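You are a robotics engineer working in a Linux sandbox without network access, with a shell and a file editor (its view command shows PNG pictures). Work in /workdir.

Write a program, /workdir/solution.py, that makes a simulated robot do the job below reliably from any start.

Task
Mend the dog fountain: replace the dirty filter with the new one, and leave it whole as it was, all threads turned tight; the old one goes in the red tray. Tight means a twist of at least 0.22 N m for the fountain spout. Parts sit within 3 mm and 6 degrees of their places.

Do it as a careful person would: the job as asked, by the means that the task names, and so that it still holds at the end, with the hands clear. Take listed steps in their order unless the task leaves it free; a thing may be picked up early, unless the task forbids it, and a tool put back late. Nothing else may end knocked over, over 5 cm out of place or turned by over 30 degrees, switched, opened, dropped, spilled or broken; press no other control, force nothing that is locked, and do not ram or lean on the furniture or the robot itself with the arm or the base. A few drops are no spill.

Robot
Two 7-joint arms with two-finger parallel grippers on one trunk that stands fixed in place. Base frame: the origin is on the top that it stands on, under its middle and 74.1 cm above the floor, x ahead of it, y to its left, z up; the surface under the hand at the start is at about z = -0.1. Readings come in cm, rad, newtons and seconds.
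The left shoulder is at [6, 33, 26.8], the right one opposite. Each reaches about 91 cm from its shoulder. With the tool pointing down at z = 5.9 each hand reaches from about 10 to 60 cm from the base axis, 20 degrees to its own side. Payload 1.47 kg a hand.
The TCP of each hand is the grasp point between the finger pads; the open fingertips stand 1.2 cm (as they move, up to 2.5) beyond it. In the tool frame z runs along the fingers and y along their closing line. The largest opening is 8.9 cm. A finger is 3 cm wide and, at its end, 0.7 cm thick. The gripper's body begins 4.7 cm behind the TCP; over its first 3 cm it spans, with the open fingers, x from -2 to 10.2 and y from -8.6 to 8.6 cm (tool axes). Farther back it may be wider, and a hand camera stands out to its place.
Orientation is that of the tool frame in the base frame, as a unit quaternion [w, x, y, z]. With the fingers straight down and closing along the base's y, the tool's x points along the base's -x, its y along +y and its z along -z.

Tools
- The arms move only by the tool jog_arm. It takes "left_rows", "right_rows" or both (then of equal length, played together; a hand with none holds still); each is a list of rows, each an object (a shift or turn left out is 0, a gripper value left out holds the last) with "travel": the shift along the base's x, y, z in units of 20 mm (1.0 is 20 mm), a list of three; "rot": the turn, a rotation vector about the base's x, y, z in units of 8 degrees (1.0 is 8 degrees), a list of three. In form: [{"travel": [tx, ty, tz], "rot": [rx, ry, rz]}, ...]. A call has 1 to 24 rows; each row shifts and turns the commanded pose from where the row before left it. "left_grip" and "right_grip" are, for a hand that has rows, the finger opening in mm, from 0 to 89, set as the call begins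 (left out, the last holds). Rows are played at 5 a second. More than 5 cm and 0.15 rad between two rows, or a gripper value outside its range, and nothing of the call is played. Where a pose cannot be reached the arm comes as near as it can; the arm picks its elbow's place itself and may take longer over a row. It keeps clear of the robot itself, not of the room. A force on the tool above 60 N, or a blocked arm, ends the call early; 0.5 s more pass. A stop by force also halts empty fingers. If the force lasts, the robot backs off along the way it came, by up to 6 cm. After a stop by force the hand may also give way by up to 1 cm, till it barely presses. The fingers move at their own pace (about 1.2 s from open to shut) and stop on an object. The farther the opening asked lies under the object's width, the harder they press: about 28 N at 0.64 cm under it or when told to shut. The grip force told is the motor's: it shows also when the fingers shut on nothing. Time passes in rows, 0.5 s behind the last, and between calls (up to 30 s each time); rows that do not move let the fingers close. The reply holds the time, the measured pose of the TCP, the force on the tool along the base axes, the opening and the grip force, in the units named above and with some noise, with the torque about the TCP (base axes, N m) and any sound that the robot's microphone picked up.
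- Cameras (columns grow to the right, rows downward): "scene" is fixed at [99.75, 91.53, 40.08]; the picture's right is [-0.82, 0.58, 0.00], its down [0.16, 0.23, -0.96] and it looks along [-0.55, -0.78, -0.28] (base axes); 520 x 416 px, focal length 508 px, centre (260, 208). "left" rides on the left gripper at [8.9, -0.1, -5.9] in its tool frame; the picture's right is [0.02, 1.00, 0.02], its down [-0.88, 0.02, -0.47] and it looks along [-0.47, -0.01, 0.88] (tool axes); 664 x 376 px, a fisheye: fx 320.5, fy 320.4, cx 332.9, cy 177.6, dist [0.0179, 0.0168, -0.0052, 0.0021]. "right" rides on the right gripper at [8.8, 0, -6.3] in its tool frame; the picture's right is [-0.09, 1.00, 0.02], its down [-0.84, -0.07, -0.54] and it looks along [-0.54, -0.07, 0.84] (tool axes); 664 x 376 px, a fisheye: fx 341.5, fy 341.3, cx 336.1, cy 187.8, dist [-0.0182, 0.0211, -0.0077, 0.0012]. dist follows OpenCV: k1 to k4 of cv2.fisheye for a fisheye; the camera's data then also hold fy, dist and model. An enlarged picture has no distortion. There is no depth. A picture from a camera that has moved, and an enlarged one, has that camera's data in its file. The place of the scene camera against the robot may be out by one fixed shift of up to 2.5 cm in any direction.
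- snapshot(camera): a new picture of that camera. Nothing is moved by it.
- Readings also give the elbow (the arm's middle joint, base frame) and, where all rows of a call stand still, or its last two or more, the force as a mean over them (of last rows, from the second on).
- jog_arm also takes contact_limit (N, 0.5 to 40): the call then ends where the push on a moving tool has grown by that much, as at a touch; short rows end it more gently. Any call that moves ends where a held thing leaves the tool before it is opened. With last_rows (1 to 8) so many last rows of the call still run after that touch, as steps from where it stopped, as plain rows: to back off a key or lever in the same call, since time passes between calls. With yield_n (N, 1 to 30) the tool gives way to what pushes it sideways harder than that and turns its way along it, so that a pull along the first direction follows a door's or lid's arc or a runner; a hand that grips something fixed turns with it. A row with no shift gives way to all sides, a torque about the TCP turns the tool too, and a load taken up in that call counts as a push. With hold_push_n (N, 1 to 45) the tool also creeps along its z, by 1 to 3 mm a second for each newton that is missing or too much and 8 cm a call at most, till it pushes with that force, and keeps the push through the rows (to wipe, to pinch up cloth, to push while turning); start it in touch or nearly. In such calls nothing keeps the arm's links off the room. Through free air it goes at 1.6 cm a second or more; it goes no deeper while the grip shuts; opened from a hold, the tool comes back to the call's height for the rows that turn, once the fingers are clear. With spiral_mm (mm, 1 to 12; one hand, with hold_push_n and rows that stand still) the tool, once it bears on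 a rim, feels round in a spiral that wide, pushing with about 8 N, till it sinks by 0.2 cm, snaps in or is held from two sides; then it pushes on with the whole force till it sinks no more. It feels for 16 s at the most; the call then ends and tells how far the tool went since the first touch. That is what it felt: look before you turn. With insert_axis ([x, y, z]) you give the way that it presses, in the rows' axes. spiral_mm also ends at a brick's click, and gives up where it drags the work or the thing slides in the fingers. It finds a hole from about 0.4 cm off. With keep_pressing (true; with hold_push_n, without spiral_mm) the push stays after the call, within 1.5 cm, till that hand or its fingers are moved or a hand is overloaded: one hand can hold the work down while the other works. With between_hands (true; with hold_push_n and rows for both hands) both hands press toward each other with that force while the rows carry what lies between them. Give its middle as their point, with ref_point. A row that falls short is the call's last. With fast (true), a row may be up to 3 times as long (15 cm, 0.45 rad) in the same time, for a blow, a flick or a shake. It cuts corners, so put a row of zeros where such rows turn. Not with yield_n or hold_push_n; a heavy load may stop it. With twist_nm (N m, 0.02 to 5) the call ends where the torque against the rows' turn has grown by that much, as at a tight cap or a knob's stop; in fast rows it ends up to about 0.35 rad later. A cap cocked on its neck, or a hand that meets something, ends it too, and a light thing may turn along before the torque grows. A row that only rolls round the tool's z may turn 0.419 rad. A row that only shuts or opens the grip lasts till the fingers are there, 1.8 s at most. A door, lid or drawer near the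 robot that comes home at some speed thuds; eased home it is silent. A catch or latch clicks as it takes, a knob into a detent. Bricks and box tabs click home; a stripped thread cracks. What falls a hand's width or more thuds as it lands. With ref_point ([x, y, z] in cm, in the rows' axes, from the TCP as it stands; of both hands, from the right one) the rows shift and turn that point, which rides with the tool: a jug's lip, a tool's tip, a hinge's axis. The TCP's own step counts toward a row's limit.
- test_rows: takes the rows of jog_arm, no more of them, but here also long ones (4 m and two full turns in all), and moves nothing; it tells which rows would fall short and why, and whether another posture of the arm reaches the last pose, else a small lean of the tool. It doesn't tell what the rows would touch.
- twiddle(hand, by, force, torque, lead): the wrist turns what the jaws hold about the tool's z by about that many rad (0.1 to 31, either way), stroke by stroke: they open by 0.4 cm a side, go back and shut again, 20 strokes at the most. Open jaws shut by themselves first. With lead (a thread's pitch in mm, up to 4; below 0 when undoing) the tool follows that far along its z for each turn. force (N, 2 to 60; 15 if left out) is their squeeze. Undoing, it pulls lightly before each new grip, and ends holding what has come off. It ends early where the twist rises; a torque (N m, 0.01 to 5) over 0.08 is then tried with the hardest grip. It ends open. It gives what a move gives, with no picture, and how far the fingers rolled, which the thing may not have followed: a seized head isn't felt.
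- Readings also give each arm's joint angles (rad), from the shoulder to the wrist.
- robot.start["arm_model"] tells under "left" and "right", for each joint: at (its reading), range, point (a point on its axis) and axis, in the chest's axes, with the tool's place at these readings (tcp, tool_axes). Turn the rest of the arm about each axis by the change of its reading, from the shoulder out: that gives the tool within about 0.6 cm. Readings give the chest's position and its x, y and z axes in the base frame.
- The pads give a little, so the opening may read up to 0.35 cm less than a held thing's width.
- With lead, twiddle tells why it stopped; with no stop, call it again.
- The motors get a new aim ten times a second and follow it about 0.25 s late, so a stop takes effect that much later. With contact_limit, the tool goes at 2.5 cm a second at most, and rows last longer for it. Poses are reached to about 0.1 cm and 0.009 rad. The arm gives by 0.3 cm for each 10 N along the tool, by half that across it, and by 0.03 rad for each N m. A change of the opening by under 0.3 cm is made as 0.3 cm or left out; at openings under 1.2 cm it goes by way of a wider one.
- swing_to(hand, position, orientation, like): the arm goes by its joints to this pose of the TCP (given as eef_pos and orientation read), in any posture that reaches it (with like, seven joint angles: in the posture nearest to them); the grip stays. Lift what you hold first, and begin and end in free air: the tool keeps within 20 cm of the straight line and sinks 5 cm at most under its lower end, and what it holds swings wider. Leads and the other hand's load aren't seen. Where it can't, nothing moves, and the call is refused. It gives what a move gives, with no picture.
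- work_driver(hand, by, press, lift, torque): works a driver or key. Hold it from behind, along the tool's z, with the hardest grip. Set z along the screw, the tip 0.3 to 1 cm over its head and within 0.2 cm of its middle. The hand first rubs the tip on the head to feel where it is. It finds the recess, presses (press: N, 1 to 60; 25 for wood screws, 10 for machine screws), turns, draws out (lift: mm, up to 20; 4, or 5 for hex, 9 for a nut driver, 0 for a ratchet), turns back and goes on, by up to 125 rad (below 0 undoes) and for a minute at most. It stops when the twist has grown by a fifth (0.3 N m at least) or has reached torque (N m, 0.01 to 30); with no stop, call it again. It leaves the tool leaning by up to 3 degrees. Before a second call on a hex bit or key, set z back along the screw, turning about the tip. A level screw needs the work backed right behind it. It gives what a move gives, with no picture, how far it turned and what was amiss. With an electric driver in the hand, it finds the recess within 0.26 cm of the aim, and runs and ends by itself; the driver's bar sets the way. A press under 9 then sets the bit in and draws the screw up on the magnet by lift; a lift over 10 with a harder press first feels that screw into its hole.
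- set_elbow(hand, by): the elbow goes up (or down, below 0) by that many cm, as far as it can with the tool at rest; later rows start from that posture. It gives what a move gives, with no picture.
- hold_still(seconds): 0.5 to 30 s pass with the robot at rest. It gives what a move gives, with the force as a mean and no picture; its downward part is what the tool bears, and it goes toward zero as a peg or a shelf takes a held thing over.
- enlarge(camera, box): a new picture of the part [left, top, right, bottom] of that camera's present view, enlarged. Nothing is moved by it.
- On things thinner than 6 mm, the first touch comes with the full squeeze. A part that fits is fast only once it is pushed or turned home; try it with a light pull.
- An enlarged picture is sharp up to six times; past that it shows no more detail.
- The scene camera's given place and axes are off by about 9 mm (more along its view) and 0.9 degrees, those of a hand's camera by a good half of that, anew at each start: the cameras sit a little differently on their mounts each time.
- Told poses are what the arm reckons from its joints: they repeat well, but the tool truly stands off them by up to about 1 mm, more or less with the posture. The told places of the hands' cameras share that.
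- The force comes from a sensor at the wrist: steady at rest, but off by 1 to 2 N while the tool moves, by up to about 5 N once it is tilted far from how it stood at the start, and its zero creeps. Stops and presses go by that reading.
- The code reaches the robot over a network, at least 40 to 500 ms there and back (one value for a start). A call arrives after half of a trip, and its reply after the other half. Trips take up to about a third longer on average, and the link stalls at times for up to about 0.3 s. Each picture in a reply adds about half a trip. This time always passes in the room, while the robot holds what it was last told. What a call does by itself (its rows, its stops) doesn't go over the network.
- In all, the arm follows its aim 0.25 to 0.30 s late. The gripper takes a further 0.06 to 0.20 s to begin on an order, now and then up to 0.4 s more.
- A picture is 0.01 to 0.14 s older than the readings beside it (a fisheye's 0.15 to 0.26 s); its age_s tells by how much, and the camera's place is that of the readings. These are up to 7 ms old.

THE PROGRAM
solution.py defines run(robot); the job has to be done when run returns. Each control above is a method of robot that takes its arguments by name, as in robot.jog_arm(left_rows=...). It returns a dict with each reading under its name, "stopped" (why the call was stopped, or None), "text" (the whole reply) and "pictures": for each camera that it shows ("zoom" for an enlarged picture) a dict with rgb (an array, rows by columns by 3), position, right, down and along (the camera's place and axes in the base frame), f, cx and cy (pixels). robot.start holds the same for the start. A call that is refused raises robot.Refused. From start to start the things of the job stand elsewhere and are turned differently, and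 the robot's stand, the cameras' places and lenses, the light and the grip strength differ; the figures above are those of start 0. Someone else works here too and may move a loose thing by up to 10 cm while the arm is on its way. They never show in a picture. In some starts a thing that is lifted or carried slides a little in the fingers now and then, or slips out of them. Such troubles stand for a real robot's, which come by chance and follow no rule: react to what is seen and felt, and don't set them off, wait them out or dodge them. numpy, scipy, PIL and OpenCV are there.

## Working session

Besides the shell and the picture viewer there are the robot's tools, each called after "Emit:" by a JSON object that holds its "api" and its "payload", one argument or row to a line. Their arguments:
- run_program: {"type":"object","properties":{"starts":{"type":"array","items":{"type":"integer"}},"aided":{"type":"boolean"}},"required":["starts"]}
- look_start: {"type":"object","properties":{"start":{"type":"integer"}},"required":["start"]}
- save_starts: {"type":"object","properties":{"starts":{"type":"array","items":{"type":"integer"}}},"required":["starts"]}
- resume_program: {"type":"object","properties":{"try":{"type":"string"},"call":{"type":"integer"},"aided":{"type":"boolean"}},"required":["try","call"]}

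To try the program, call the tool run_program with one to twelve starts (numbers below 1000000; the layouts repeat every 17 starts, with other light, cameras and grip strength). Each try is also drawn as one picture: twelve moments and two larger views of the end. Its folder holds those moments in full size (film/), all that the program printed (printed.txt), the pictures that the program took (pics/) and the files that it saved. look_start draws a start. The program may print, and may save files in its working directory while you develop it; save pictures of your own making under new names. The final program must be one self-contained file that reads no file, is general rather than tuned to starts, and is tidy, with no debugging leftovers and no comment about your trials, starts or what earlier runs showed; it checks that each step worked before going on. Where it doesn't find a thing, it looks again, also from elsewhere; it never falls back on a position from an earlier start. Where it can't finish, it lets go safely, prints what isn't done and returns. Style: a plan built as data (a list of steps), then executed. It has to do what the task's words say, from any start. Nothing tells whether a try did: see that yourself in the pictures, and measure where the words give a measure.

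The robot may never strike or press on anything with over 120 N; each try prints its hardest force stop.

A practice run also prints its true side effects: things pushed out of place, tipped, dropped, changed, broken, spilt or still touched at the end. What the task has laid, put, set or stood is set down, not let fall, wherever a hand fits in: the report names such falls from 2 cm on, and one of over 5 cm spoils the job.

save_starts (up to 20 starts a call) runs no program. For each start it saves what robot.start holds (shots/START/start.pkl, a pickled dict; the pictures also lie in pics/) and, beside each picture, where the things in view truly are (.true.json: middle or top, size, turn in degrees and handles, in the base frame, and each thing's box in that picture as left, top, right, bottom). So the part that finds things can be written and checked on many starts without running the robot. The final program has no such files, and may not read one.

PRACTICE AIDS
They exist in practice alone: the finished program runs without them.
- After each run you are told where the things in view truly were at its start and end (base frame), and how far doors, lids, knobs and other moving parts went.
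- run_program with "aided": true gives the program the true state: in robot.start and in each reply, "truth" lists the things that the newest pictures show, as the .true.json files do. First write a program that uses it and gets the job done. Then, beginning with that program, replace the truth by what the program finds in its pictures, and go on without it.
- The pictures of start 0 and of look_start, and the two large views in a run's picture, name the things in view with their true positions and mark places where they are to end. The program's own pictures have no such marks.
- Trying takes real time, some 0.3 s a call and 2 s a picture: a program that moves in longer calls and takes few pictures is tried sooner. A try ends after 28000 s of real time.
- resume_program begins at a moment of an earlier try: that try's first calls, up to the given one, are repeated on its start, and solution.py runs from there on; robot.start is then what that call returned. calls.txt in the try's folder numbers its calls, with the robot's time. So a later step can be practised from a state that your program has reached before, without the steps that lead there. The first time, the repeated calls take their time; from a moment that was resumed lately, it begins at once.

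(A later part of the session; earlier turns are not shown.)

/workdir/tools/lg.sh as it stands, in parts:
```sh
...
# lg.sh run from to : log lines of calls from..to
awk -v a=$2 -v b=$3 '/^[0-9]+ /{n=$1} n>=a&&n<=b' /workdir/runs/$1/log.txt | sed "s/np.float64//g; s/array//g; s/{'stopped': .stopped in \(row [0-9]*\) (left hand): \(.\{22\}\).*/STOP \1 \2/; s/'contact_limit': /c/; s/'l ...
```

```bash
cd /workdir; n=$(grep -n "== fit new filter" runs/025_start46/log.txt | head -1 | cut -d: -f1); sed -n "$n,$((n+118))p" runs/025_start46/log.txt | sed "s/{'stopped': .stopped in \(row [0-9]*\) (left hand): \(.\{22\}\).*/STOP \1 \2/; s/'contact_limit': /c/; s/'left_grip': /g/; s/ Mz [-0-9.]*//; s/, / /g; s/'insert_axis': \[0 0 -1\]//" | cut -c1-165
```

```text
== fit new filter
  == take new filter
    == pick_up new filter
      == find_part new filter
174 356.0 jog l  [81.09 5.19 24.8] F [0.3 -0.3 -0.3] w 6.75 q [ 0.3  0.8  0.2  1.1 -0.2  0.7  0.1] 
175 snapshot {'camera': 'left'}
176 enlarge {'camera': 'left'}
>> find_part [88.48  5.46  3.81]
      == draw_tray
177 358.6 jog l  [80.89 5.35 24.63] F [0.3 -0.5 -0.1] w 6.75 q [ 0.3  0.8  0.2  1.1 -0.2  0.6  0.1] 
178 snapshot {'camera': 'left'}
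        == rake
179 360.9 jog l  [84.89 13.03 23.02] F [0.4 -0.2 -0.1] w 6.75 q [ 0.2  1.1  0.1  0.6 -0.1  1.   0. ] 
180 363.1 jog l {g0.0} [86.15 12.66 10.75] F [0.2 -0.1 0.1] w 0.0 q [ 0.2  1.2  0.1  0.7 -0.2  0.7  0.1] 
181 365.0 jog l  [86.2 12.61 4.39] F [0.4 -0.7 0.0] w 0.0 q [ 0.2  1.3  0.1  0.7 -0.2  0.6  0.1] 
182 367.9 jog l {c3} [86.24 12.61 2.83] F [-0.3 0.0 0.6] w 0.0 q [ 0.2  1.4  0.1  0.6 -0.2  0.6  0.1] STOP row 11 the force on the tool 
183 368.9 jog l  [86.23 12.61 2.92] F [0.0 -0.3 -0.2] w 0.0 q [ 0.2  1.4  0.1  0.6 -0.2  0.6  0.1] 
184 372.4 jog l {c20} [81.4 14.22 2.94] F [0.3 -0.4 -0.1] w 0.0 q [ 0.2  1.   0.1  1.2 -0.2  0.4  0.1] 
185 374.2 jog l  [81.41 14.14 10.97] F [0.4 -0.4 -0.5] w 0.0 q [ 0.2  0.9  0.1  1.3 -0.2  0.5  0.1] 
186 376.2 jog l {g70.0} [81.41 14.15 10.92] F [0.4 -0.4 -0.3] w 7.05 q [ 0.2  0.9  0.1  1.3 -0.2  0.5  0.1] 
      == find_part new filter
187 378.4 jog l  [81.36 14.17 23.04] F [0.1 -0.5 -0.4] w 7.05 q [ 0.2  0.8  0.1  1.1 -0.1  0.7  0.1] 
188 380.3 jog l  [80.99 5.33 24.59] F [0.1 -0.6 -0.4] w 7.05 q [ 0.3  0.8  0.1  1.1 -0.2  0.7  0.1] 
189 snapshot {'camera': 'left'}
190 enlarge {'camera': 'left'}
>> find_part [88.49  5.45  3.81]
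191 383.5 jog l  [87.27 5.92 23.05] F [0.4 -0.9 -0.3] w 7.05 q [ 0.3  1.1  0.1  0.7 -0.2  0.6  0.1] 
192 385.7 jog l {g74.11} [87.24 5.89 11.0] F [0.5 -0.8 -0.2] w 7.45 q [ 0.3  1.2  0.1  0.8 -0.2  0.4  0.1] 
      == sight_top new filter
193 enlarge {'camera': 'left'}
>> sight_top [88.48  5.48  3.86] 0.0
194 390.3 jog l {c5} [87.2 5.86 3.91] F [0.4 -0.7 -0.3] w 7.45 q [ 0.3  1.4  0.1  0.7 -0.2  0.3  0.1] 
195 391.8 jog l  [87.33 5.88 4.14] F [0.3 -0.7 0.0] w 7.45 q [ 0.3  1.4  0.1  0.7 -0.2  0.4  0.1] 
      == sight_top new filter
196 enlarge {'camera': 'left'}
>> sight_top [88.49  5.52  3.8 ] 0.0
197 394.6 jog l {g0.0} [87.34 5.91 4.15] F [0.0 -0.8 0.1] w 5.08 q [ 0.3  1.4  0.1  0.7 -0.2  0.3  0.1] 
198 396.2 jog l  [87.36 5.94 8.16] F [0.1 -0.6 -0.2] w 3.05 q [ 0.3  1.3  0.1  0.8 -0.2  0.4  0.1] STOP row 4 the held thing left th
      T new filter [88.4 5.6 1.9] 0 25.0 [0.0 3.8]
>> Trying to fit the new filter: the part slipped out of the fingers
== recover
199 398.0 jog l {g42.5} [87.37 5.94 8.15] F [0.3 -0.5 -0.2] w 4.25 q [ 0.3  1.3  0.1  0.8 -0.2  0.4  0.1] 
200 403.6 jog l {c8} [87.36 5.93 19.91] F [0.4 -0.3 -0.2] w 4.25 q [ 0.3  1.1  0.1  0.7 -0.2  0.6  0.1] 
201 405.7 jog l {c8} [87.35 5.98 22.83] F [0.3 -0.4 -0.3] w 4.25 q [ 0.3  1.1  0.1  0.7 -0.2  0.6  0. ] 
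  == free_bowl
== fit new filter
  == take new filter
    == pick_up new filter
      == find_part new filter
202 407.5 jog l  [81.52 5.24 24.83] F [0.5 -0.5 -0.1] w 4.25 q [ 0.3  0.9  0.1  0.8 -0.1  0.9  0.1] 
203 snapshot {'camera': 'left'}
204 enlarge {'camera': 'left'}
>> find_part [88.43  5.62  3.41]
      == draw_tray
205 410.1 jog l  [80.91 5.53 24.32] F [0.3 -0.2 -0.4] w 4.25 q [ 0.3  0.8  0.1  1.1 -0.2  0.7  0.1] 
206 snapshot {'camera': 'left'}
        == rake
207 412.4 jog l  [83.78 13.58 22.92] F [0.4 -0.6 -0.3] w 4.25 q [ 0.2  1.   0.1  0.7 -0.1  1.   0. ] 
208 414.7 jog l {g0.0} [85.4 13.24 10.83] F [0.1 -0.2 -0.2] w 0.0 q [ 0.2  1.2  0.1  0.7 -0.1  0.8  0. ] 
209 416.5 jog l  [85.49 13.11 4.32] F [0.1 -0.4 -0.5] w 0.0 q [ 0.2  1.3  0.1  0.7 -0.1  0.7  0. ] 
210 419.4 jog l {c3} [85.51 13.13 2.8] F [-0.3 -0.3 0.6] w 0.0 q [ 0.2  1.4  0.1  0.6 -0.1  0.7  0. ] STOP row 10 the force on the tool 
211 420.4 jog l  [85.51 13.11 2.91] F [0.2 -0.2 -0.3] w 0.0 q [ 0.2  1.4  0.1  0.6 -0.1  0.7  0. ] 
212 424.2 jog l {c20} [80.31 14.85 3.26] F [3.4 -1.2 1.8] w 0.0 q [ 0.2  1.   0.1  1.3 -0.1  0.4  0.1] 
      T new filter [87.9 5.7 1.9] 0 26.0 [0.0 3.8]
      T green parts tray [91.7 8.2 0.2] 0 -176.0 [-0.4 0.7]
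213 426.1 jog l  [80.11 14.93 10.96] F [0.3 -0.1 -0.2] w 0.0 q [ 0.2  0.9  0.1  1.3 -0.1  0.5  0.1] 
214 428.1 jog l {g70.0} [80.11 14.93 10.91] F [0.1 0.0 -0.2] w 7.05 q [ 0.2  0.9  0.1  1.3 -0.1  0.5  0.1] 
      == find_part new filter
215 430.3 jog l  [80.11 14.91 23.06] F [0.2 -0.5 -0.3] w 7.05 q [ 0.2  0.7  0.1  1.1 -0.1  0.8  0.1] 
216 432.3 jog l  [80.89 5.51 24.17] F [0.4 -0.1 -0.4] w 7.05 q [ 0.3  0.8  0.1  1.1 -0.2  0.6  0.1] 
217 snapshot {'camera': 'left'}
218 enlarge {'camera': 'left'}
>> find_part [87.94  5.68  3.41]
219 435.3 jog l  [86.72 6.08 23.01] F [0.4 -0.6 -0.2] w 7.05 q [ 0.3  1.1  0.1  0.7 -0.1  0.7  0. ] 
220 437.6 jog l {g74.11} [86.81 6.11 10.6] F [0.3 -0.8 0.0] w 7.45 q [ 0.3  1.2  0.1  0.8 -0.1  0.4  0.1] 
      == sight_top new filter
221 enlarge {'camera': 'left'}
>> sight_top [87.89  5.72  3.84] 0.0
222 441.7 jog l {c5} [86.78 6.09 3.96] F [0.5 -0.2 -0.1] w 7.45 q [ 0.3  1.4  0.1  0.7 -0.1  0.4  0.1] 
223 443.1 jog l  [86.79 6.08 4.12] F [0.3 -0.5 -0.5] w 7.45 q [ 0.3  1.4  0.1  0.7 -0.1  0.4  0.1] 
      == sight_top new filter
224 enlarge {'camera': 'left'}
>> sight_top [87.89  5.75  3.82] 0.0
225 445.9 jog l {g0.0} [86.8 6.1 4.13] F [0.0 -0.4 -0.2] w 5.0 q [ 0.3  1.4  0.1  0.7 -0.1  0.4  0.1] 
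226 447.5 jog l  [86.73 6.12 8.09] F [0.1 -0.5 -0.8] w 5.0 q [ 0.3  1.3  0.1  0.8 -0.1  0.4  0.1] 
      T new filter [87.8 5.7 5.8] 0 26.0 [3.9 7.8]
  == put_on_stem
    == find_bowl
227 449.8 jog l  [86.47 6.19 22.99] F [0.1 -0.5 -0.9] w 5.0 q [ 0.3  1.1  0.1  0.7 -0.1  0.7  0. ] 
      T new filter [87.6 5.8 20.7] 0 26.0 [18.8 22.7]
228 453.8 jog l  [53.38 28.99 24.23] F [-0.1 0.5 -0.7] w 5.0 q [-1.3  0.3  1.2  1.9  0.4  1.3 -1.9] 
      T new filter [53.2 27.9 22.0] 0 -52.0 [20.1 23.9]
229 456.0 swi l  [53.41 28.99 24.26] F [-0.4 0.6 -0.9] w 5.0 q [-0.4  0.2  0.2  1.9  0.6  1.4 -2.1] 
230 snapshot {'camera': 'left'}
   foot [54.09 16.14 -0.42] scale 1.063 corr 
231 458.5 jog l  [54.22 17.28 22.93] F [-0.3 0.8 -0.8] w 5.0 q [-0.2  0.2  0.3  2.   0.7  1.2 -2. ] 
      T new filter [54.1 16.1 20.7] 1 -53.0 [18.8 22.6]
232 460.1 jog l  [54.21 17.23 19.31] F [-0.3 0.7 -0.2] w 5.0 q [-0.2  0.2  0.3  2.   0.7  1.1 -2. ] 
      T new filter [54.1 16.1 17.1] 0 -52.0 [15.2 19.0]
    == check_grip
233 enlarge {'camera': 'left'}
>> grip [0.71 0.   0.94] 38.8
234 461.6 jog l  [54.32 17.29 17.8] F [-0.8 0.5 -0.5] w 5.0 q [-0.2  0.2  0.3  2.   0.7  1.1 -2. ] 
      T new filter [54.2 16.1 15.6] 0 -52.0 [13.6 17.5]
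235 463.1 jog l  [54.16 17.32 17.86] F [-0.4 0.5 -0.6] w 5.0 q [-0.2  0.2  0.3  2.   0.7  1.1 -2. ] 
      T new filter [54.0 16.2 15.6] 0 -52.0 [13.7 17.5]
236 465.6 jog l {c7} [54.22 17.31 17.17] F [0.1 0.4 0.3] w 5.0 q [-0.2  0.2  0.3  2.   0.7  1.1 -2. ] STOP row 9 the force on the tool 
      T new filter [54.1 16.1 14.9] 0 -52.0 [13.0 16.9]
237 467.1 jog l {'hold_push_n': 7 } [54.28 17.28 17.17] F [-0.5 0.1 6.8] w 5.0 q [-0.2  0.2  0.3  2.   0.7  1.1 -2. ] 
238 484.1 jog l {'hold_push_n': 10 'spiral_mm': 3 } [54.51 17.39 16.55] F [-0.9 1.6 7.1] w 5.0 q [-0.2  0.3  0.3  2.   0.7  1.  -2.1] {'the left tool went since the 
      T fountain bowl [54.4 16.3 6.4] 0 169.0 [-0.4 13.2]
      T new filter [54.4 16.2 14.3] 1 -52.0 [12.4 16.3]
239 489.1 jog l {c12} [54.57 17.37 8.75] F [-1.2 1.4 9.5] w 5.0 q [-0.2  0.4  0.3  2.   0.7  0.9 -2.2] 
      T new filter [54.4 16.2 6.5] 1 -54.0 [4.6 8.5]
240 492.7 jog l {c12} [54.67 17.36 7.95] F [-1.3 1.4 0.4] w 5.0 q [-0.2  0.4  0.3  2.   0.7  0.9 -2.2] STOP row 14 the force on the tool 
      T new filter [54.5 16.2 5.8] 0 -54.0 [3.8 7.7]
241 494.1 jog l {'hold_push_n': 12 } [54.89 17.26 7.93] F [-2.3 0.9 13.3] w 5.0 q [-0.2  0.4  0.3  2.   0.7  0.9 -2.2] 
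      T fountain bowl [54.7 16.1 6.4] 0 169.0 [-0.4 13.2]
      T new filter [54.7 16.1 5.8] 0 -54.0 [3.8 7.7]
```

```bash
cd /workdir && ls && wc -l src/*.py && cat build.sh
```

```text
__pycache__
build.sh
exp
pics
runs
shots
solution.py
src
src_old
start0
tools
  332 src/a_base.py
  116 src/b_arm.py
  663 src/c_job.py
   70 src/z_dev.py
 1181 total
#!/bin/sh
cd /workdir
if [ "$1" = final ]; then cat src/a_base.py src/b_arm.py src/c_job.py > solution.py; else cat src/a_base.py src/b_arm.py src/c_job.py src/z_dev.py $2 > solution.py; fi
python3 -m py_compile solution.py
```

```bash
cd /workdir && cat src/a_base.py
```

```text
"""Replace the filter of the dog fountain.

The left hand looks and handles the parts; the right hand steadies the bowl.
Lengths are in cm, angles in rad, forces in N and twists in N m, all in the base frame.
"""
from dataclasses import dataclass, replace
from typing import Callable

import cv2
import numpy as np
from scipy import ndimage
from scipy.optimize import least_squares
from scipy.spatial.transform import Rotation

UP = np.array([0.0, 0.0, 1.0])
ZERO = np.zeros(3)
DEG = np.pi / 180
SHOULDER = {"left": np.array([6.0, 33.0, 26.8]), "right": np.array([6.0, -33.0, 26.8])}
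WRIST = np.array([-7.6, 0.0, -24.7])  # from the TCP, in tool axes
WRIST_RANGE = (14.5, 64.3)  # from the shoulder
LIGHT, BLUE = (0.5, 0.5, 0.0), (-1.0, 0.0, 1.0)  # weights of red, green and blue


def yellow(red, green, blue):
    return np.minimum(red, green) - blue - np.abs(red - green)


def white(red, green, blue):
    return np.minimum(np.minimum(red, green), blue)


def teal(red, green, blue):
    return np.minimum(green, 1.3 * blue) - red - np.maximum(blue - green, 0)


def tan(red, green, blue):
    return np.clip(4 * (green - blue), 0, np.minimum(red, green))


@dataclass(frozen=True)
class Part:
    """A round part that is stacked on the fountain's stem."""
    name: str
    tint: Callable  # how strongly a colour speaks for it
    hole: float     # radius of the dark hole in its top
    radius: float   # radius where the fingers take it
    span: float     # largest radius
    height: float
    seat: float     # height of its top over the table in the whole fountain
    push: float     # force with which it is brought down the stem
    above: float    # how far over its top the TCP stands when it is gripped

    def scaled(self, scale):
        sizes = ("hole", "radius", "span", "height", "seat")
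        return replace(self, **{key: getattr(self, key) * scale for key in sizes})


# The fountain's proportions; its actual scale is measured.
PARTS = {part.name: part for part in (
    Part("spout", yellow, 0.297, 1.6, 1.6, 2.9, 13.7, 7, 0.2),
    Part("dish", white, 0.572, 1.4, 6.8, 2.6, 10.8, 4, 0.8),
    Part("cage", teal, 0.572, 2.9, 2.9, 4.2, 8.2, 4, 0.5),
    Part("dirty filter", tan, 0.572, 2.45, 2.45, 3.6, 7.6, 12, 0.1),
    Part("new filter", white, 0.572, 2.45, 2.45, 3.6, 7.6, 12, 0.2),
)}
RIM_RADIUS, RIM_WIDTH, RIM_HEIGHT = 10.44, 0.45, 6.15
STEM_HEIGHT = 12.8
PITCH = 0.2
TRAY_FLOOR = 0.4
FINE_STEP, MAP_STEP = 0.1, 0.4  # of the grids on which parts are sought and the table is mapped


class Failed(Exception):
    """A step did not have the effect that it should."""


# ---------------------------------------------------------------- geometry

def heading(angle):
    """Level unit vector(s) at the given angle(s) from the base's x."""
    return np.stack([np.cos(angle), np.sin(angle), np.zeros_like(angle)], axis=-1)


def bearing(point, side="left"):
    """Direction in which a point lies from a shoulder."""
    away = point - SHOULDER[side]
    return np.arctan2(away[1], away[0])


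def at_height(point, z):
    return np.array([point[0], point[1], z])


def level_distance(a, b):
    return np.linalg.norm((a - b)[..., :2], axis=-1)


def tool(yaw, tilt=0.0, roll=0.0):
    """Tool axes: fingers down and camera toward yaw, the tips swung that way by tilt, then rolled."""
    return Rotation.from_euler("ZYZ", [yaw, -tilt, roll]).as_matrix() @ np.diag([1.0, -1.0, -1.0])


def within_reach(pos, rot):
    """A point, shifted level by as little as it takes for the left tool to get there with these axes."""
    wrist = pos + rot @ WRIST - SHOULDER["left"]
    span = np.hypot(*wrist[:2])
    limits = np.sqrt(np.maximum(np.square(WRIST_RANGE) - wrist[2] ** 2, 0))
    return pos + at_height(wrist, 0) * (np.clip(span, *limits) / span - 1)


def in_reach(pos, rot):
    return np.array_equal(pos, within_reach(pos, rot))


def least_tilt(point, lead=0.0):
    """The least outward tilt at which a point isn't too far for the spot lead beyond the left TCP."""
    yaw = bearing(point)
    for tilt in np.arange(46) * DEG:
        pos = point - lead * np.sin(tilt) * heading(yaw)
        if (within_reach(pos, tool(yaw, tilt)) - pos) @ heading(yaw) >= 0:
            return tilt
    raise Failed("the place is out of reach")


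def fingertip(width):
    """How far the fingertips stand beyond the TCP at an opening."""
    return np.sqrt(5.5 ** 2 - (width / 2 - 0.9) ** 2) - 3.0


def level_grid(centre, half, step):
    """Points of a level square round centre; the first index runs along x."""
    ticks = np.arange(-round(half / step), round(half / step) + 1) * step
    x, y = np.meshgrid(ticks, ticks, indexing="ij")
    return centre + np.stack([x, y, np.zeros_like(x)], axis=-1)


def best_point(grid, score):
    return grid.reshape(-1, 3)[score.argmax()]


def intersect(sightings):
    """The point nearest to all lines (eye, point), and by how much the worst misses it."""
    eyes = [eye for eye, _ in sightings]
    ways = [(point - eye) / np.linalg.norm(point - eye) for eye, point in sightings]
    across = [np.eye(3) - np.outer(way, way) for way in ways]
    best = np.linalg.lstsq(sum(across), sum(a @ eye for a, eye in zip(across, eyes)), rcond=None)[0]
    return best, max(np.linalg.norm(a @ (best - eye)) for a, eye in zip(across, eyes))


# ------------------------------------------------------------------ vision

class View:
    """A picture, with its camera's place and axes corrected by a shift and a turn."""

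    def __init__(self, picture, correction):
        self.picture = picture
        told = np.array([picture[key] for key in ("right", "down", "along")]).T
        self.eye = np.array(picture["position"]) + told @ correction[:3]
        self.axes = told @ Rotation.from_rotvec(correction[3:]).as_matrix()

    def project(self, points):
        lens = self.picture
        x, y, z = np.moveaxis((points - self.eye) @ self.axes, -1, 0)
        if lens.get("model") == "fisheye":
            off_axis = np.hypot(x, y) + 1e-9
            angle = np.arctan2(off_axis, z)
            gain = angle * np.polyval([*lens["dist"][::-1], 1.0], np.minimum(angle, 1.4) ** 2) / off_axis
            fy = lens["fy"]
        else:
            gain, fy = 1 / np.maximum(z, 1e-3), lens["f"]
        return np.stack([lens["cx"] + lens["f"] * gain * x, lens["cy"] + fy * gain * y], axis=-1)

    def colours(self, points):
        """The colours in which a 2-D array of points appears; NaN outside the picture."""
        pixels = (self.project(points) - 0.5).astype(np.float32)
        return cv2.remap(self.picture["rgb"].astype(np.float32), pixels, None, cv2.INTER_LINEAR,
                         borderValue=(np.nan,) * 3)

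    def slide(self, point, z):
        """The point at height z that appears where the given one does."""
        return self.eye + (point - self.eye) * (z - self.eye[2]) / (point[2] - self.eye[2])


@dataclass
class Circle:
    centre: np.ndarray
    radius: float
    oval: float     # by how much the radius is longer along the line of sight, and shorter across it
    support: float  # share of its round on which an edge lies


def fit_circle(view, centre, radius, slack, give=0.1, wall=0.0, hole=False):
    """The level circle within slack of a guess that lies on edges of the picture.

    give is the share by which the radius may be off.
    With wall, the circle is the outer of two edges that far apart.
    With hole, it is darker inside than outside, and may come out oval.
    """
    ways = heading(np.linspace(0, 2 * np.pi, 360, endpoint=False))
    spokes = ways.reshape(-1, 5, 3).mean(axis=1)
    basis = np.c_[spokes[:, :2], np.ones(len(spokes))]
    pixel = np.linalg.norm(centre - view.eye) / view.picture["f"]
    step = max(pixel / 2, 0.008)

    def edges(band, step):
        offsets = np.arange(-round(band / step), round(band / step) + 1) * step
        total = 0.0
        for edge in {radius, radius - wall}:
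            rings = view.colours(centre + ways[:, None] * np.maximum(edge + offsets, 0)[:, None])
            rings = rings.reshape(len(spokes), 5, -1, 3).mean(axis=1)
            slope = np.nan_to_num(ndimage.gaussian_filter1d(rings, 1.5, axis=1, order=1, mode="nearest"))
            total += np.sqrt(np.maximum(slope @ LIGHT, 0) if hole else np.linalg.norm(slope, axis=2))
        return offsets, total

    while slack > 2 * step:
        coarse = max(step, slack / 10)
        offsets, strength = edges(2.5 * slack, coarse)
        ticks = np.linspace(-slack, slack, 15)
        trials = np.stack(np.meshgrid(ticks, ticks, ticks * min(1, give * radius / slack)), -1).reshape(-1, 3)
        index = np.clip(np.rint((trials @ basis.T - offsets[0]) / coarse).astype(int), 0, len(offsets) - 1)
        best = trials[strength[np.arange(len(spokes)), index].sum(axis=1).argmax()]
        centre, radius, slack = centre + at_height(best, 0), radius + best[2], slack / 4

    offsets, strength = edges(max(7 * step, 0.2 * radius * hole), step)
    weight = (strength / (strength.max(axis=1, keepdims=True) + 1e-9)) ** 12
    seen = strength.max(axis=1) > max(0.4 * np.percentile(strength.max(axis=1), 75), 0.7)
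    if seen.sum() < 12:
        return Circle(centre, radius, 0.0, 0.0)
    found = weight[seen] @ offsets / weight[seen].sum(axis=1)
    along = spokes @ (view.eye - centre) / level_distance(view.eye, centre)
    basis = np.c_[basis, 2 * along ** 2 - 1]
    limits = np.array([np.inf, np.inf, give * radius, 0.2 * radius if hole else 1e-6])
    fit = least_squares(lambda x: basis[seen] @ x - found, np.zeros(4), bounds=(-limits, limits),
                        loss="cauchy", f_scale=step)
    support = np.sum(np.abs(fit.fun) < 2 * step) / len(spokes)
    return Circle(centre + at_height(fit.x, 0), radius + fit.x[2], fit.x[3], support)


def ring_mean(image, inner, outer):
    """Mean of an image over a ring round each pixel; NaN where most of the ring is unseen."""
    size = int(np.ceil(outer))
    distance = np.hypot(*np.mgrid[-size:size + 1, -size:size + 1])
    kernel = ((distance >= inner) & (distance <= outer)).astype(np.float32)
    kernel /= kernel.sum()
    total, seen = (cv2.filter2D(layer.astype(np.float32), -1, kernel, borderType=cv2.BORDER_CONSTANT)
                   for layer in (np.nan_to_num(image), np.isfinite(image)))
    return np.where(seen > 0.6, total / np.maximum(seen, 0.6), np.nan)


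def peaks(grid, score, least, count):
    """The points of a grid at which a score peaks, best first."""
    found = (score == ndimage.maximum_filter(score, 21)) & (score > least)
    return grid[found][np.argsort(-score[found])[:count]]


def hole_contrast(view, part, grid):
    """By what share each point is darker than an even face round it, for a hole of the part's size."""
    light = view.colours(grid) @ LIGHT
    zone = (1.4 * part.hole / FINE_STEP, 0.8 * part.radius / FINE_STEP)
    face = ring_mean(light, *zone)
    mottle = np.sqrt(np.maximum(ring_mean(light ** 2, *zone) - face ** 2, 0))
    return np.nan_to_num((face - mottle - ring_mean(light, 0, 0.7 * part.hole / FINE_STEP)) / (face + 20))


def find_tops(view, part, z):
    """Places at height z that look like the top of a standing part, best first."""
    grid = level_grid(at_height(view.eye, z), 40, FINE_STEP)
    tint = part.tint(*np.moveaxis(view.colours(grid - 0.4 * part.height * UP), -1, 0))
    edge = part.span + 0.2 * part.height
    body = ring_mean(tint, 0, 0.9 * part.span / FINE_STEP) - ring_mean(tint, edge / FINE_STEP, (edge + 1) / FINE_STEP)
    return peaks(grid, np.nan_to_num(body) * np.clip(hole_contrast(view, part, grid) / 0.2, 0, 1), 15, 4)


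def find_hole(view, part, near):
    """The hole in a part's top, as an enlarged view shows it at the height of a point near it, or None."""
    grid = level_grid(near, 4, FINE_STEP)
    for spot in peaks(grid, hole_contrast(view, part, grid), 0.03, 3):
        hole = fit_circle(view, spot, part.hole, 0.25, give=0.3, hole=True)
        if hole.support > 0.7:
            return hole
    return None


def find_top(view, part, near):
    """Where a part's top is, by the size of its hole, and how far it leans toward the camera; or None."""
    hole = find_hole(view, part, near)
    if hole is None:
        return None
    across = hole.radius - hole.oval
    ray = (hole.centre - view.eye) * part.hole / across
    slope = np.arcsin(-ray[2] / np.linalg.norm(ray))
    lean = np.arcsin(min(np.sin(slope) * (hole.radius + hole.oval) / across, 1)) - slope
    return view.eye + ray, lean if slope < 75 * DEG else 0.0


def shades(view, grid):
    """Redness, yellowness and brightness of points, as logarithms: a colour cast only shifts them."""
    red, green, blue = np.moveaxis(np.log(cv2.GaussianBlur(view.colours(grid), (3, 3), 0) + 8), -1, 0)
    return np.stack([red - green, (red + green) / 2 - blue, (red + green) / 2], axis=-1)


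def bare_ground(views, grid, foot, inner, outer):
    """Which points of the grid join the ground in a ring round foot and, in some view, have its colour."""
    ring = (level_distance(grid, foot) > inner) & (level_distance(grid, foot) < outer)
    bare = np.zeros(ring.shape, bool)
    for view in views:
        shade = shades(view, grid)
        sample = shade[ring & np.isfinite(shade[..., 0])]
        if len(sample) > 50:
            warm = sample[:, 0] + sample[:, 1]
            ground = np.median(sample[warm >= np.percentile(warm, 30)], axis=0)
            bare |= np.linalg.norm((shade - ground) / (0.13, 0.22, 0.7), axis=-1) < 1
    labels = ndimage.label(ndimage.median_filter(bare, 5))[0]
    return labels == np.bincount(labels[ring], minlength=2)[1:].argmax() + 1


def find_tray(view, z):
    """The middle of the best red square of a tray's size at height z, or None."""
    step = 0.2
    grid = level_grid(view.slide(view.eye + view.axes[:, 2], z), 40, step)
    redness = np.nan_to_num(shades(view, grid)[..., 0])
    strongest = cv2.blur(redness, (25, 25)).max()
    best, middle = 0.6, None
    for share in (0.6, 0.75):
        mask = ndimage.binary_opening(redness > max(share * strongest, 0.45), iterations=2)
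        for outline in cv2.findContours(mask.astype(np.uint8), cv2.RETR_EXTERNAL, cv2.CHAIN_APPROX_SIMPLE)[0]:
            (column, row), sides, _ = cv2.minAreaRect(outline)
            short, long = np.sort(sides) * step
            squareness = cv2.contourArea(cv2.convexHull(outline)) * step ** 2 / max(long, 1) ** 2
            if short > 8 and long < 20 and squareness > best:
                best, middle = squareness, grid[0, 0] + step * np.array([row, column, 0])
    return middle
```

```bash
cd /workdir && cat src/b_arm.py src/z_dev.py; cat tools/lg.sh; cat tools/dv.py
```

```text
# -------------------------------------------------------------------- arms

class Arm:
    """One arm: its newest readings, its moves and its camera."""

    def __init__(self, robot, side):
        self.robot, self.side = robot, side
        self.load_width = None
        self.read(robot.start)
        self.correction = np.zeros(6)
        self.lens = robot.start["pictures"][side]
        self.lens_pose = (self.pos, self.rot)

    def read(self, reply):
        """Take in a reply's readings and return why the call was stopped, if it was."""
        own = {key.partition("_")[2]: value for key, value in reply.items() if key.startswith(self.side + "_")}
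        self.pos = np.array(own["eef_pos"], float)
        self.rot = Rotation.from_quat(np.roll(own["orientation"], -1)).as_matrix()
        self.force = np.array(own.get("mean force", own["wrist_force"]))
        self.width, self.joints = own["width"], own["joint angles"]
        if self.load_width and self.width < self.load_width - 0.8:
            self.load_width = None
            raise Failed("the part slipped out of the fingers")
        if "out of reach" in reply.get("text", ""):
            raise Failed(f"the {self.side} hand can't get to its place")
        return reply.get("stopped")

    def jog(self, shift=ZERO, turn=ZERO, step=3.0, arc=0.14, rest=0, opening=None, **options):
        """Shift and turn the tool by rows of at most step and arc, then stand still for rest rows."""
        count = int(np.ceil(max(np.linalg.norm(shift) / step, np.linalg.norm(turn) / arc, 1)))
        row = {"travel": (shift / count / 2).tolist(), "rot": (turn / count / (8 * DEG)).tolist()}
        rows = [row] * count + [{}] * rest
        if opening is not None:
            options[self.side + "_grip"] = float(np.clip(10 * opening, 0, 89))
        for first in range(0, len(rows), 24):
            stopped = self.read(self.robot.jog_arm(**{self.side + "_rows": rows[first:first + 24]}, **options))
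            if stopped:
                return stopped
        return None

    def head_for(self, pos, rot=None, **options):
        turn = ZERO if rot is None else Rotation.from_matrix(rot @ self.rot.T).as_rotvec()
        roll = self.joints[6] + turn[2] - bearing(pos, self.side) + bearing(self.pos, self.side)
        if rot is not None and abs(self.joints[6]) > 1 and abs(roll) > 3:
            self.jog(turn=-self.joints[6] * UP)  # the short way round would run into the wrist's stop
            turn = Rotation.from_matrix(rot @ self.rot.T).as_rotvec()
        return self.jog(pos - self.pos, turn, **options)

    def move(self, pos, rot=None, exact=False, **options):
        """Go straight to a pose, and fail if it isn't reached."""
        stopped = self.head_for(pos, rot, rest=0 if exact else 2, **options)
        if np.linalg.norm(pos - self.pos) > (0.5 if exact else 1.5):
            raise Failed(f"the {self.side} hand did not get to its place ({stopped or 'out of reach'})")
        if exact:
            self.head_for(pos, rot, rest=2)

    def touch(self, shift, force, step=0.4):
        """Shift the tool gently till it meets that force; tell whether it did."""
        return bool(self.jog(shift, step=step, contact_limit=force))

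    def push_down(self, z, force, step=0.4):
        """Lower the tool to a height, easing it past snags with that force; tell whether it got there."""
        while self.pos[2] > z + 0.1 and self.touch((z - self.pos[2]) * UP, force, step):
            snag = self.pos[2]
            self.jog(rest=2, hold_push_n=force, insert_axis=[0, 0, -1])
            if snag - self.pos[2] < 0.2:
                return False
        return True

    def land(self, z, force):
        """Lower the tool till it bears, slowly near the height where it should; return how much higher it is."""
        if self.push_down(z + 0.6, force):
            self.push_down(z - 0.8, force, step=0.12)
        return self.pos[2] - z

    def swing(self, pos, rot, roll=0.0):
        """Go to a pose by the joints, into the posture with the elbow up."""
        like = [-bearing(pos, self.side), 0, 0, 1.8, 0, 1.2, roll]
        if self.side == "right":
            like[0] *= -1
        self.read(self.robot.swing_to(hand=self.side, position=pos.tolist(), like=[float(q) for q in like],
                                      orientation=np.roll(Rotation.from_matrix(rot).as_quat(), 1).tolist()))

    def open(self, width):
        self.load_width = None
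        self.jog(opening=width)

    def close_on(self, width, tolerance=0.45):
        """Grip with full force, and fail unless the fingers stop at about that width."""
        self.jog(opening=0, rest=1)
        if abs(self.width + 0.15 - width) > tolerance:
            raise Failed(f"the {self.side} fingers stopped at {self.width} cm, not at {width:.1f}")
        self.load_width = self.width

    def camera(self, pos=None, rot=None):
        """The camera's geometry at a pose of the tool, by default the present one."""
        pos, rot = (self.pos, self.rot) if pos is None else (pos, rot)
        turn = rot @ self.lens_pose[1].T
        moved = {key: turn @ self.lens[key] for key in ("right", "down", "along")}
        moved["position"] = pos + turn @ (self.lens["position"] - self.lens_pose[0])
        return View({**self.lens, **moved}, self.correction)

    def look(self):
        return View(self.robot.snapshot(camera=self.side)["pictures"][self.side], self.correction)

    def zoom(self, point, radius):
        """An enlarged view of what lies within radius of a point."""
        camera = self.camera()
        half = max(radius * self.lens["f"] / np.linalg.norm(point - camera.eye), 40)
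        size = np.array(self.lens["rgb"].shape[1::-1])
        half = min(half, size[1] / 2)
        middle = np.clip(camera.project(point), half, size - half)
        box = [int(edge) for edge in (*(middle - half), *(middle + half))]
        return View(self.robot.enlarge(camera=self.side, box=box)["pictures"]["zoom"], self.correction)


# ======== development wrapper ========
import time as _t, base64 as _64, zlib as _z, builtins as _b, functools as _f, pickle as _p, traceback as _tb
np.set_printoptions(precision=2, suppress=True, linewidth=200)
_LOG = open('log.txt', 'w'); _REC = []; _STATES = []; RESUME = None; _DEPTH = [0]
def _log(*a): _b.print(*a, file=_LOG, flush=True)
def print(*a):
    _log('>>', *a)
    if str(a[0]).startswith(('Not done', 'Trying', 'Done', 'While')): _b.print(*a)
class _Spy:
    def __init__(s, r): s._r = r; s.start = r.start; s.Refused = r.Refused; s.n = 0; s.T = {}
    def __getattr__(s, name):
        def call(**k):
            t0 = _t.time()
            try: r = getattr(s._r, name)(**k)
            except s.Refused as e:
                _log('REFUSED', name, e); raise
            s.n += 1; r['wall'] = None; k['wall'] = _t.time() - t0
            _REC.append((name, k, {a: ({c: {x: y for x, y in p.items() if x != 'rgb'} for c, p in b.items()} if a == 'pictures' else b) for a, b in r.items()}))
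            side = 'right' if 'right_rows' in k or k.get('hand') == 'right' else 'left'
            opt = {a: (round(b, 2) if isinstance(b, float) else b) for a, b in k.items() if not a.endswith('rows') and a not in ('wall', 'position', 'orientation', 'like', 'hand', 'box')}
            if side + '_eef_pos' in r:
                extra = {a: str(b)[:150] for a, b in r.items() if b and not a.startswith(('left', 'right', 'chest', 'stopped in', 'stops so')) and a not in ('text', 'truth', 'pictures', 'time')}
                _log(s.n, r['time'], name[:3], side[0], opt or '', r[side + '_eef_pos'], 'F', r[side + '_wrist_force'], 'Mz', r[side + '_moment'][2], 'w', r[side + '_width'], 'q', np.round(r[side + '_joint angles'], 1), extra or '')
            else: _log(s.n, name, opt)
            for t in r.get('truth') or []:
                key = (t.get('centre') or t.get('top'), t.get('tilt'), t.get('yaw'), t.get('foot_top_z'))
                old = s.T.get(t['name'])
                if (old is None or np.abs(np.subtract(old[0], key[0])).max() > 0.15 or abs((old[1] or 0) - (key[1] or 0)) > 1 or abs((old[2] or 0) - (key[2] or 0)) > 3) and any(w in t['name'] for w in ('fountain', 'filter', 'dish', 'tray')):
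                    s.T[t['name']] = key; _log('      T', t['name'], *key)
            return r
        return call
def _trace(f):
    @_f.wraps(f)
    def g(self, *a, **k):
        if not _DEPTH[0]:
            st = {a: b for a, b in vars(self).items() if a not in ('left', 'right', 'parts', 'grid', 'robot', 'grip', 'at_work')}; st['g'] = self.grip and (self.grip.part.name, self.grip.top, self.grip.tilt); st['w'] = self.at_work and self.at_work.name; st['corr'] = self.left.correction; st['load'] = self.left.load_width
            if getattr(self, 'grid', None) is not None: st['gc'] = self.grid.reshape(-1, 3).mean(0)
            _STATES.append((self.left.robot.n, f.__name__, a, _p.dumps(st)))
        _log('  ' * _DEPTH[0] + '==', f.__name__, *[getattr(x, 'name', x) for x in a if isinstance(x, (str, Part))]); _DEPTH[0] += 1
        try:
            r = f(self, *a, **k)
            if f.__name__ in ('feel_top', 'sight_top', 'find_part'): _log('>>', f.__name__, *[np.round(x, 2) for x in (r if isinstance(r, tuple) else [r])])
            if f.__name__ == 'check_grip': _log('>> grip', self.grip.top, round(self.grip.tilt / DEG, 1))
            if f.__name__ == 'survey': _log('>> berths', self.berths, self.tops, self.red_tray)
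            return r
        finally:
            _DEPTH[0] -= 1
            if f.__name__ in ('measure_bowl', 'find_bowl'): _log('   foot', self.foot, 'scale %.3f' % self.scale, 'corr', list(np.round(self.left.correction, 5).tolist()) if f.__name__ == 'measure_bowl' else '')
    return g
for _n, _v in list(vars(Job).items()):
    if callable(_v) and not _n.startswith('_') and _n not in ('on_axis', 'overhead', 'stem_tool', 'hand_at', 'choose_berth', 'travel', 'straighten', 'top_of_held', 'lookouts', 'sight_bowl', 'look_at', 'depth_of', 'room', 'free_roll', 'grip_pose', 'clearance'): setattr(Job, _n, _trace(_v))
PLAN = [tuple(getattr(Job, x.__name__) if callable(x) else x for x in s) for s in PLAN]
_run = run
def run(robot):
    spy = _Spy(robot)
    if RESUME:
        skip, blob = RESUME; del PLAN[:skip]; st = _p.loads(_z.decompress(_64.b64decode(blob)))
        spy.start = dict(spy.hold_still(seconds=0.5)); pic = spy.snapshot(camera='left')['pictures']['left']; spy.start['pictures'] = {'left': pic, 'right': pic}
        init = Job.__init__
        def again(self, robot):
            init(self, robot); self.left.correction = st.pop('corr'); self.left.load_width = st.pop('load')
            if 'gc' in st: self.grid = level_grid(st.pop('gc'), 50, 0.4)
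            vars(self).update(st); self.parts = {n: q.scaled(self.scale) for n, q in PARTS.items()}
            self.grip = st['g'] and Grip(self.parts[st['g'][0]], *st['g'][1:]); self.at_work = st['w'] and self.parts[st['w']]
        Job.__init__ = again
    try: _run(spy)
    except Exception: _log(_tb.format_exc()); _b.print(_tb.format_exc()[-400:])
    finally: _p.dump(_REC, open('rec.pkl', 'wb')); _p.dump([(n, f, [str(x) for x in a], b) for n, f, a, b in _STATES], open('states.pkl', 'wb'))
#!/bin/sh
# lg.sh run from to : log lines of calls from..to
awk -v a=$2 -v b=$3 '/^[0-9]+ /{n=$1} n>=a&&n<=b' /workdir/runs/$1/log.txt | sed "s/np.float64//g; s/array//g; s/{'stopped': .stopped in \(row [0-9]*\) (left hand): \(.\{22\}\).*/STOP \1 \2/; s/'contact_limit': /c/; s/'left_grip': /g/; s/ Mz [-0-9.]*//; s/, / /g" | if [ -z "$4" ]; then sed 's/ q \[[^]]*\]//'; else cat; fi | cut -c1-170
import sys,pickle,json,re,glob; sys.path[:0]=['/workdir/tools']
from PIL import Image
from mont import mont
exec(''.join(open(f'/workdir/src/{n}.py').read() for n in ('a_base','b_arm','c_job')))
np.set_printoptions(precision=2,suppress=True,linewidth=200)
class Run:
    def __init__(s,name):
        s.d=f'/workdir/runs/{name}' if not name.startswith('/') else name; s.log=open(s.d+'/log.txt').read(); s.R=pickle.load(open(s.d+'/rec.pkl','rb'))
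        m=re.findall(r'foot \[(.*?)\] scale (\S+) corr (\[.*\])',s.log)
        if m: s.foot=np.array(m[-1][0].split(),float); s.scale=float(m[-1][1]); s.corr=np.array(eval(m[-1][2]))
        else: s.corr=np.zeros(6)
        s.files=sorted([f for f in glob.glob(s.d+'/pics/*.png') if '/000_' not in f],key=lambda f:int(f.split('/')[-1].split('_')[0])); s.shots=[i+1 for i,c in enumerate(s.R) if c[2].get('pictures')]; s.files=s.files[-len(s.shots):]
    def file(s,n): return s.files[s.shots.index(n)]
    def view(s,n):
        p=dict(list(s.R[n-1][2]['pictures'].values())[0]); p['rgb']=np.array(Image.open(s.file(n)).convert('RGB')); return View(p,s.corr)
    def truth(s,n):
        T={}
        for c in s.R[:n]:
            for t in c[2].get('truth') or []: T[t['name']]=t
        return T
    def pose(s,n):
        r=[c[2] for c in s.R[:n] if 'left_eef_pos' in c[2]][-1]
        return np.array(r['left_eef_pos']),Rotation.from_quat(np.roll(r['left_orientation'],-1)).as_matrix()
```

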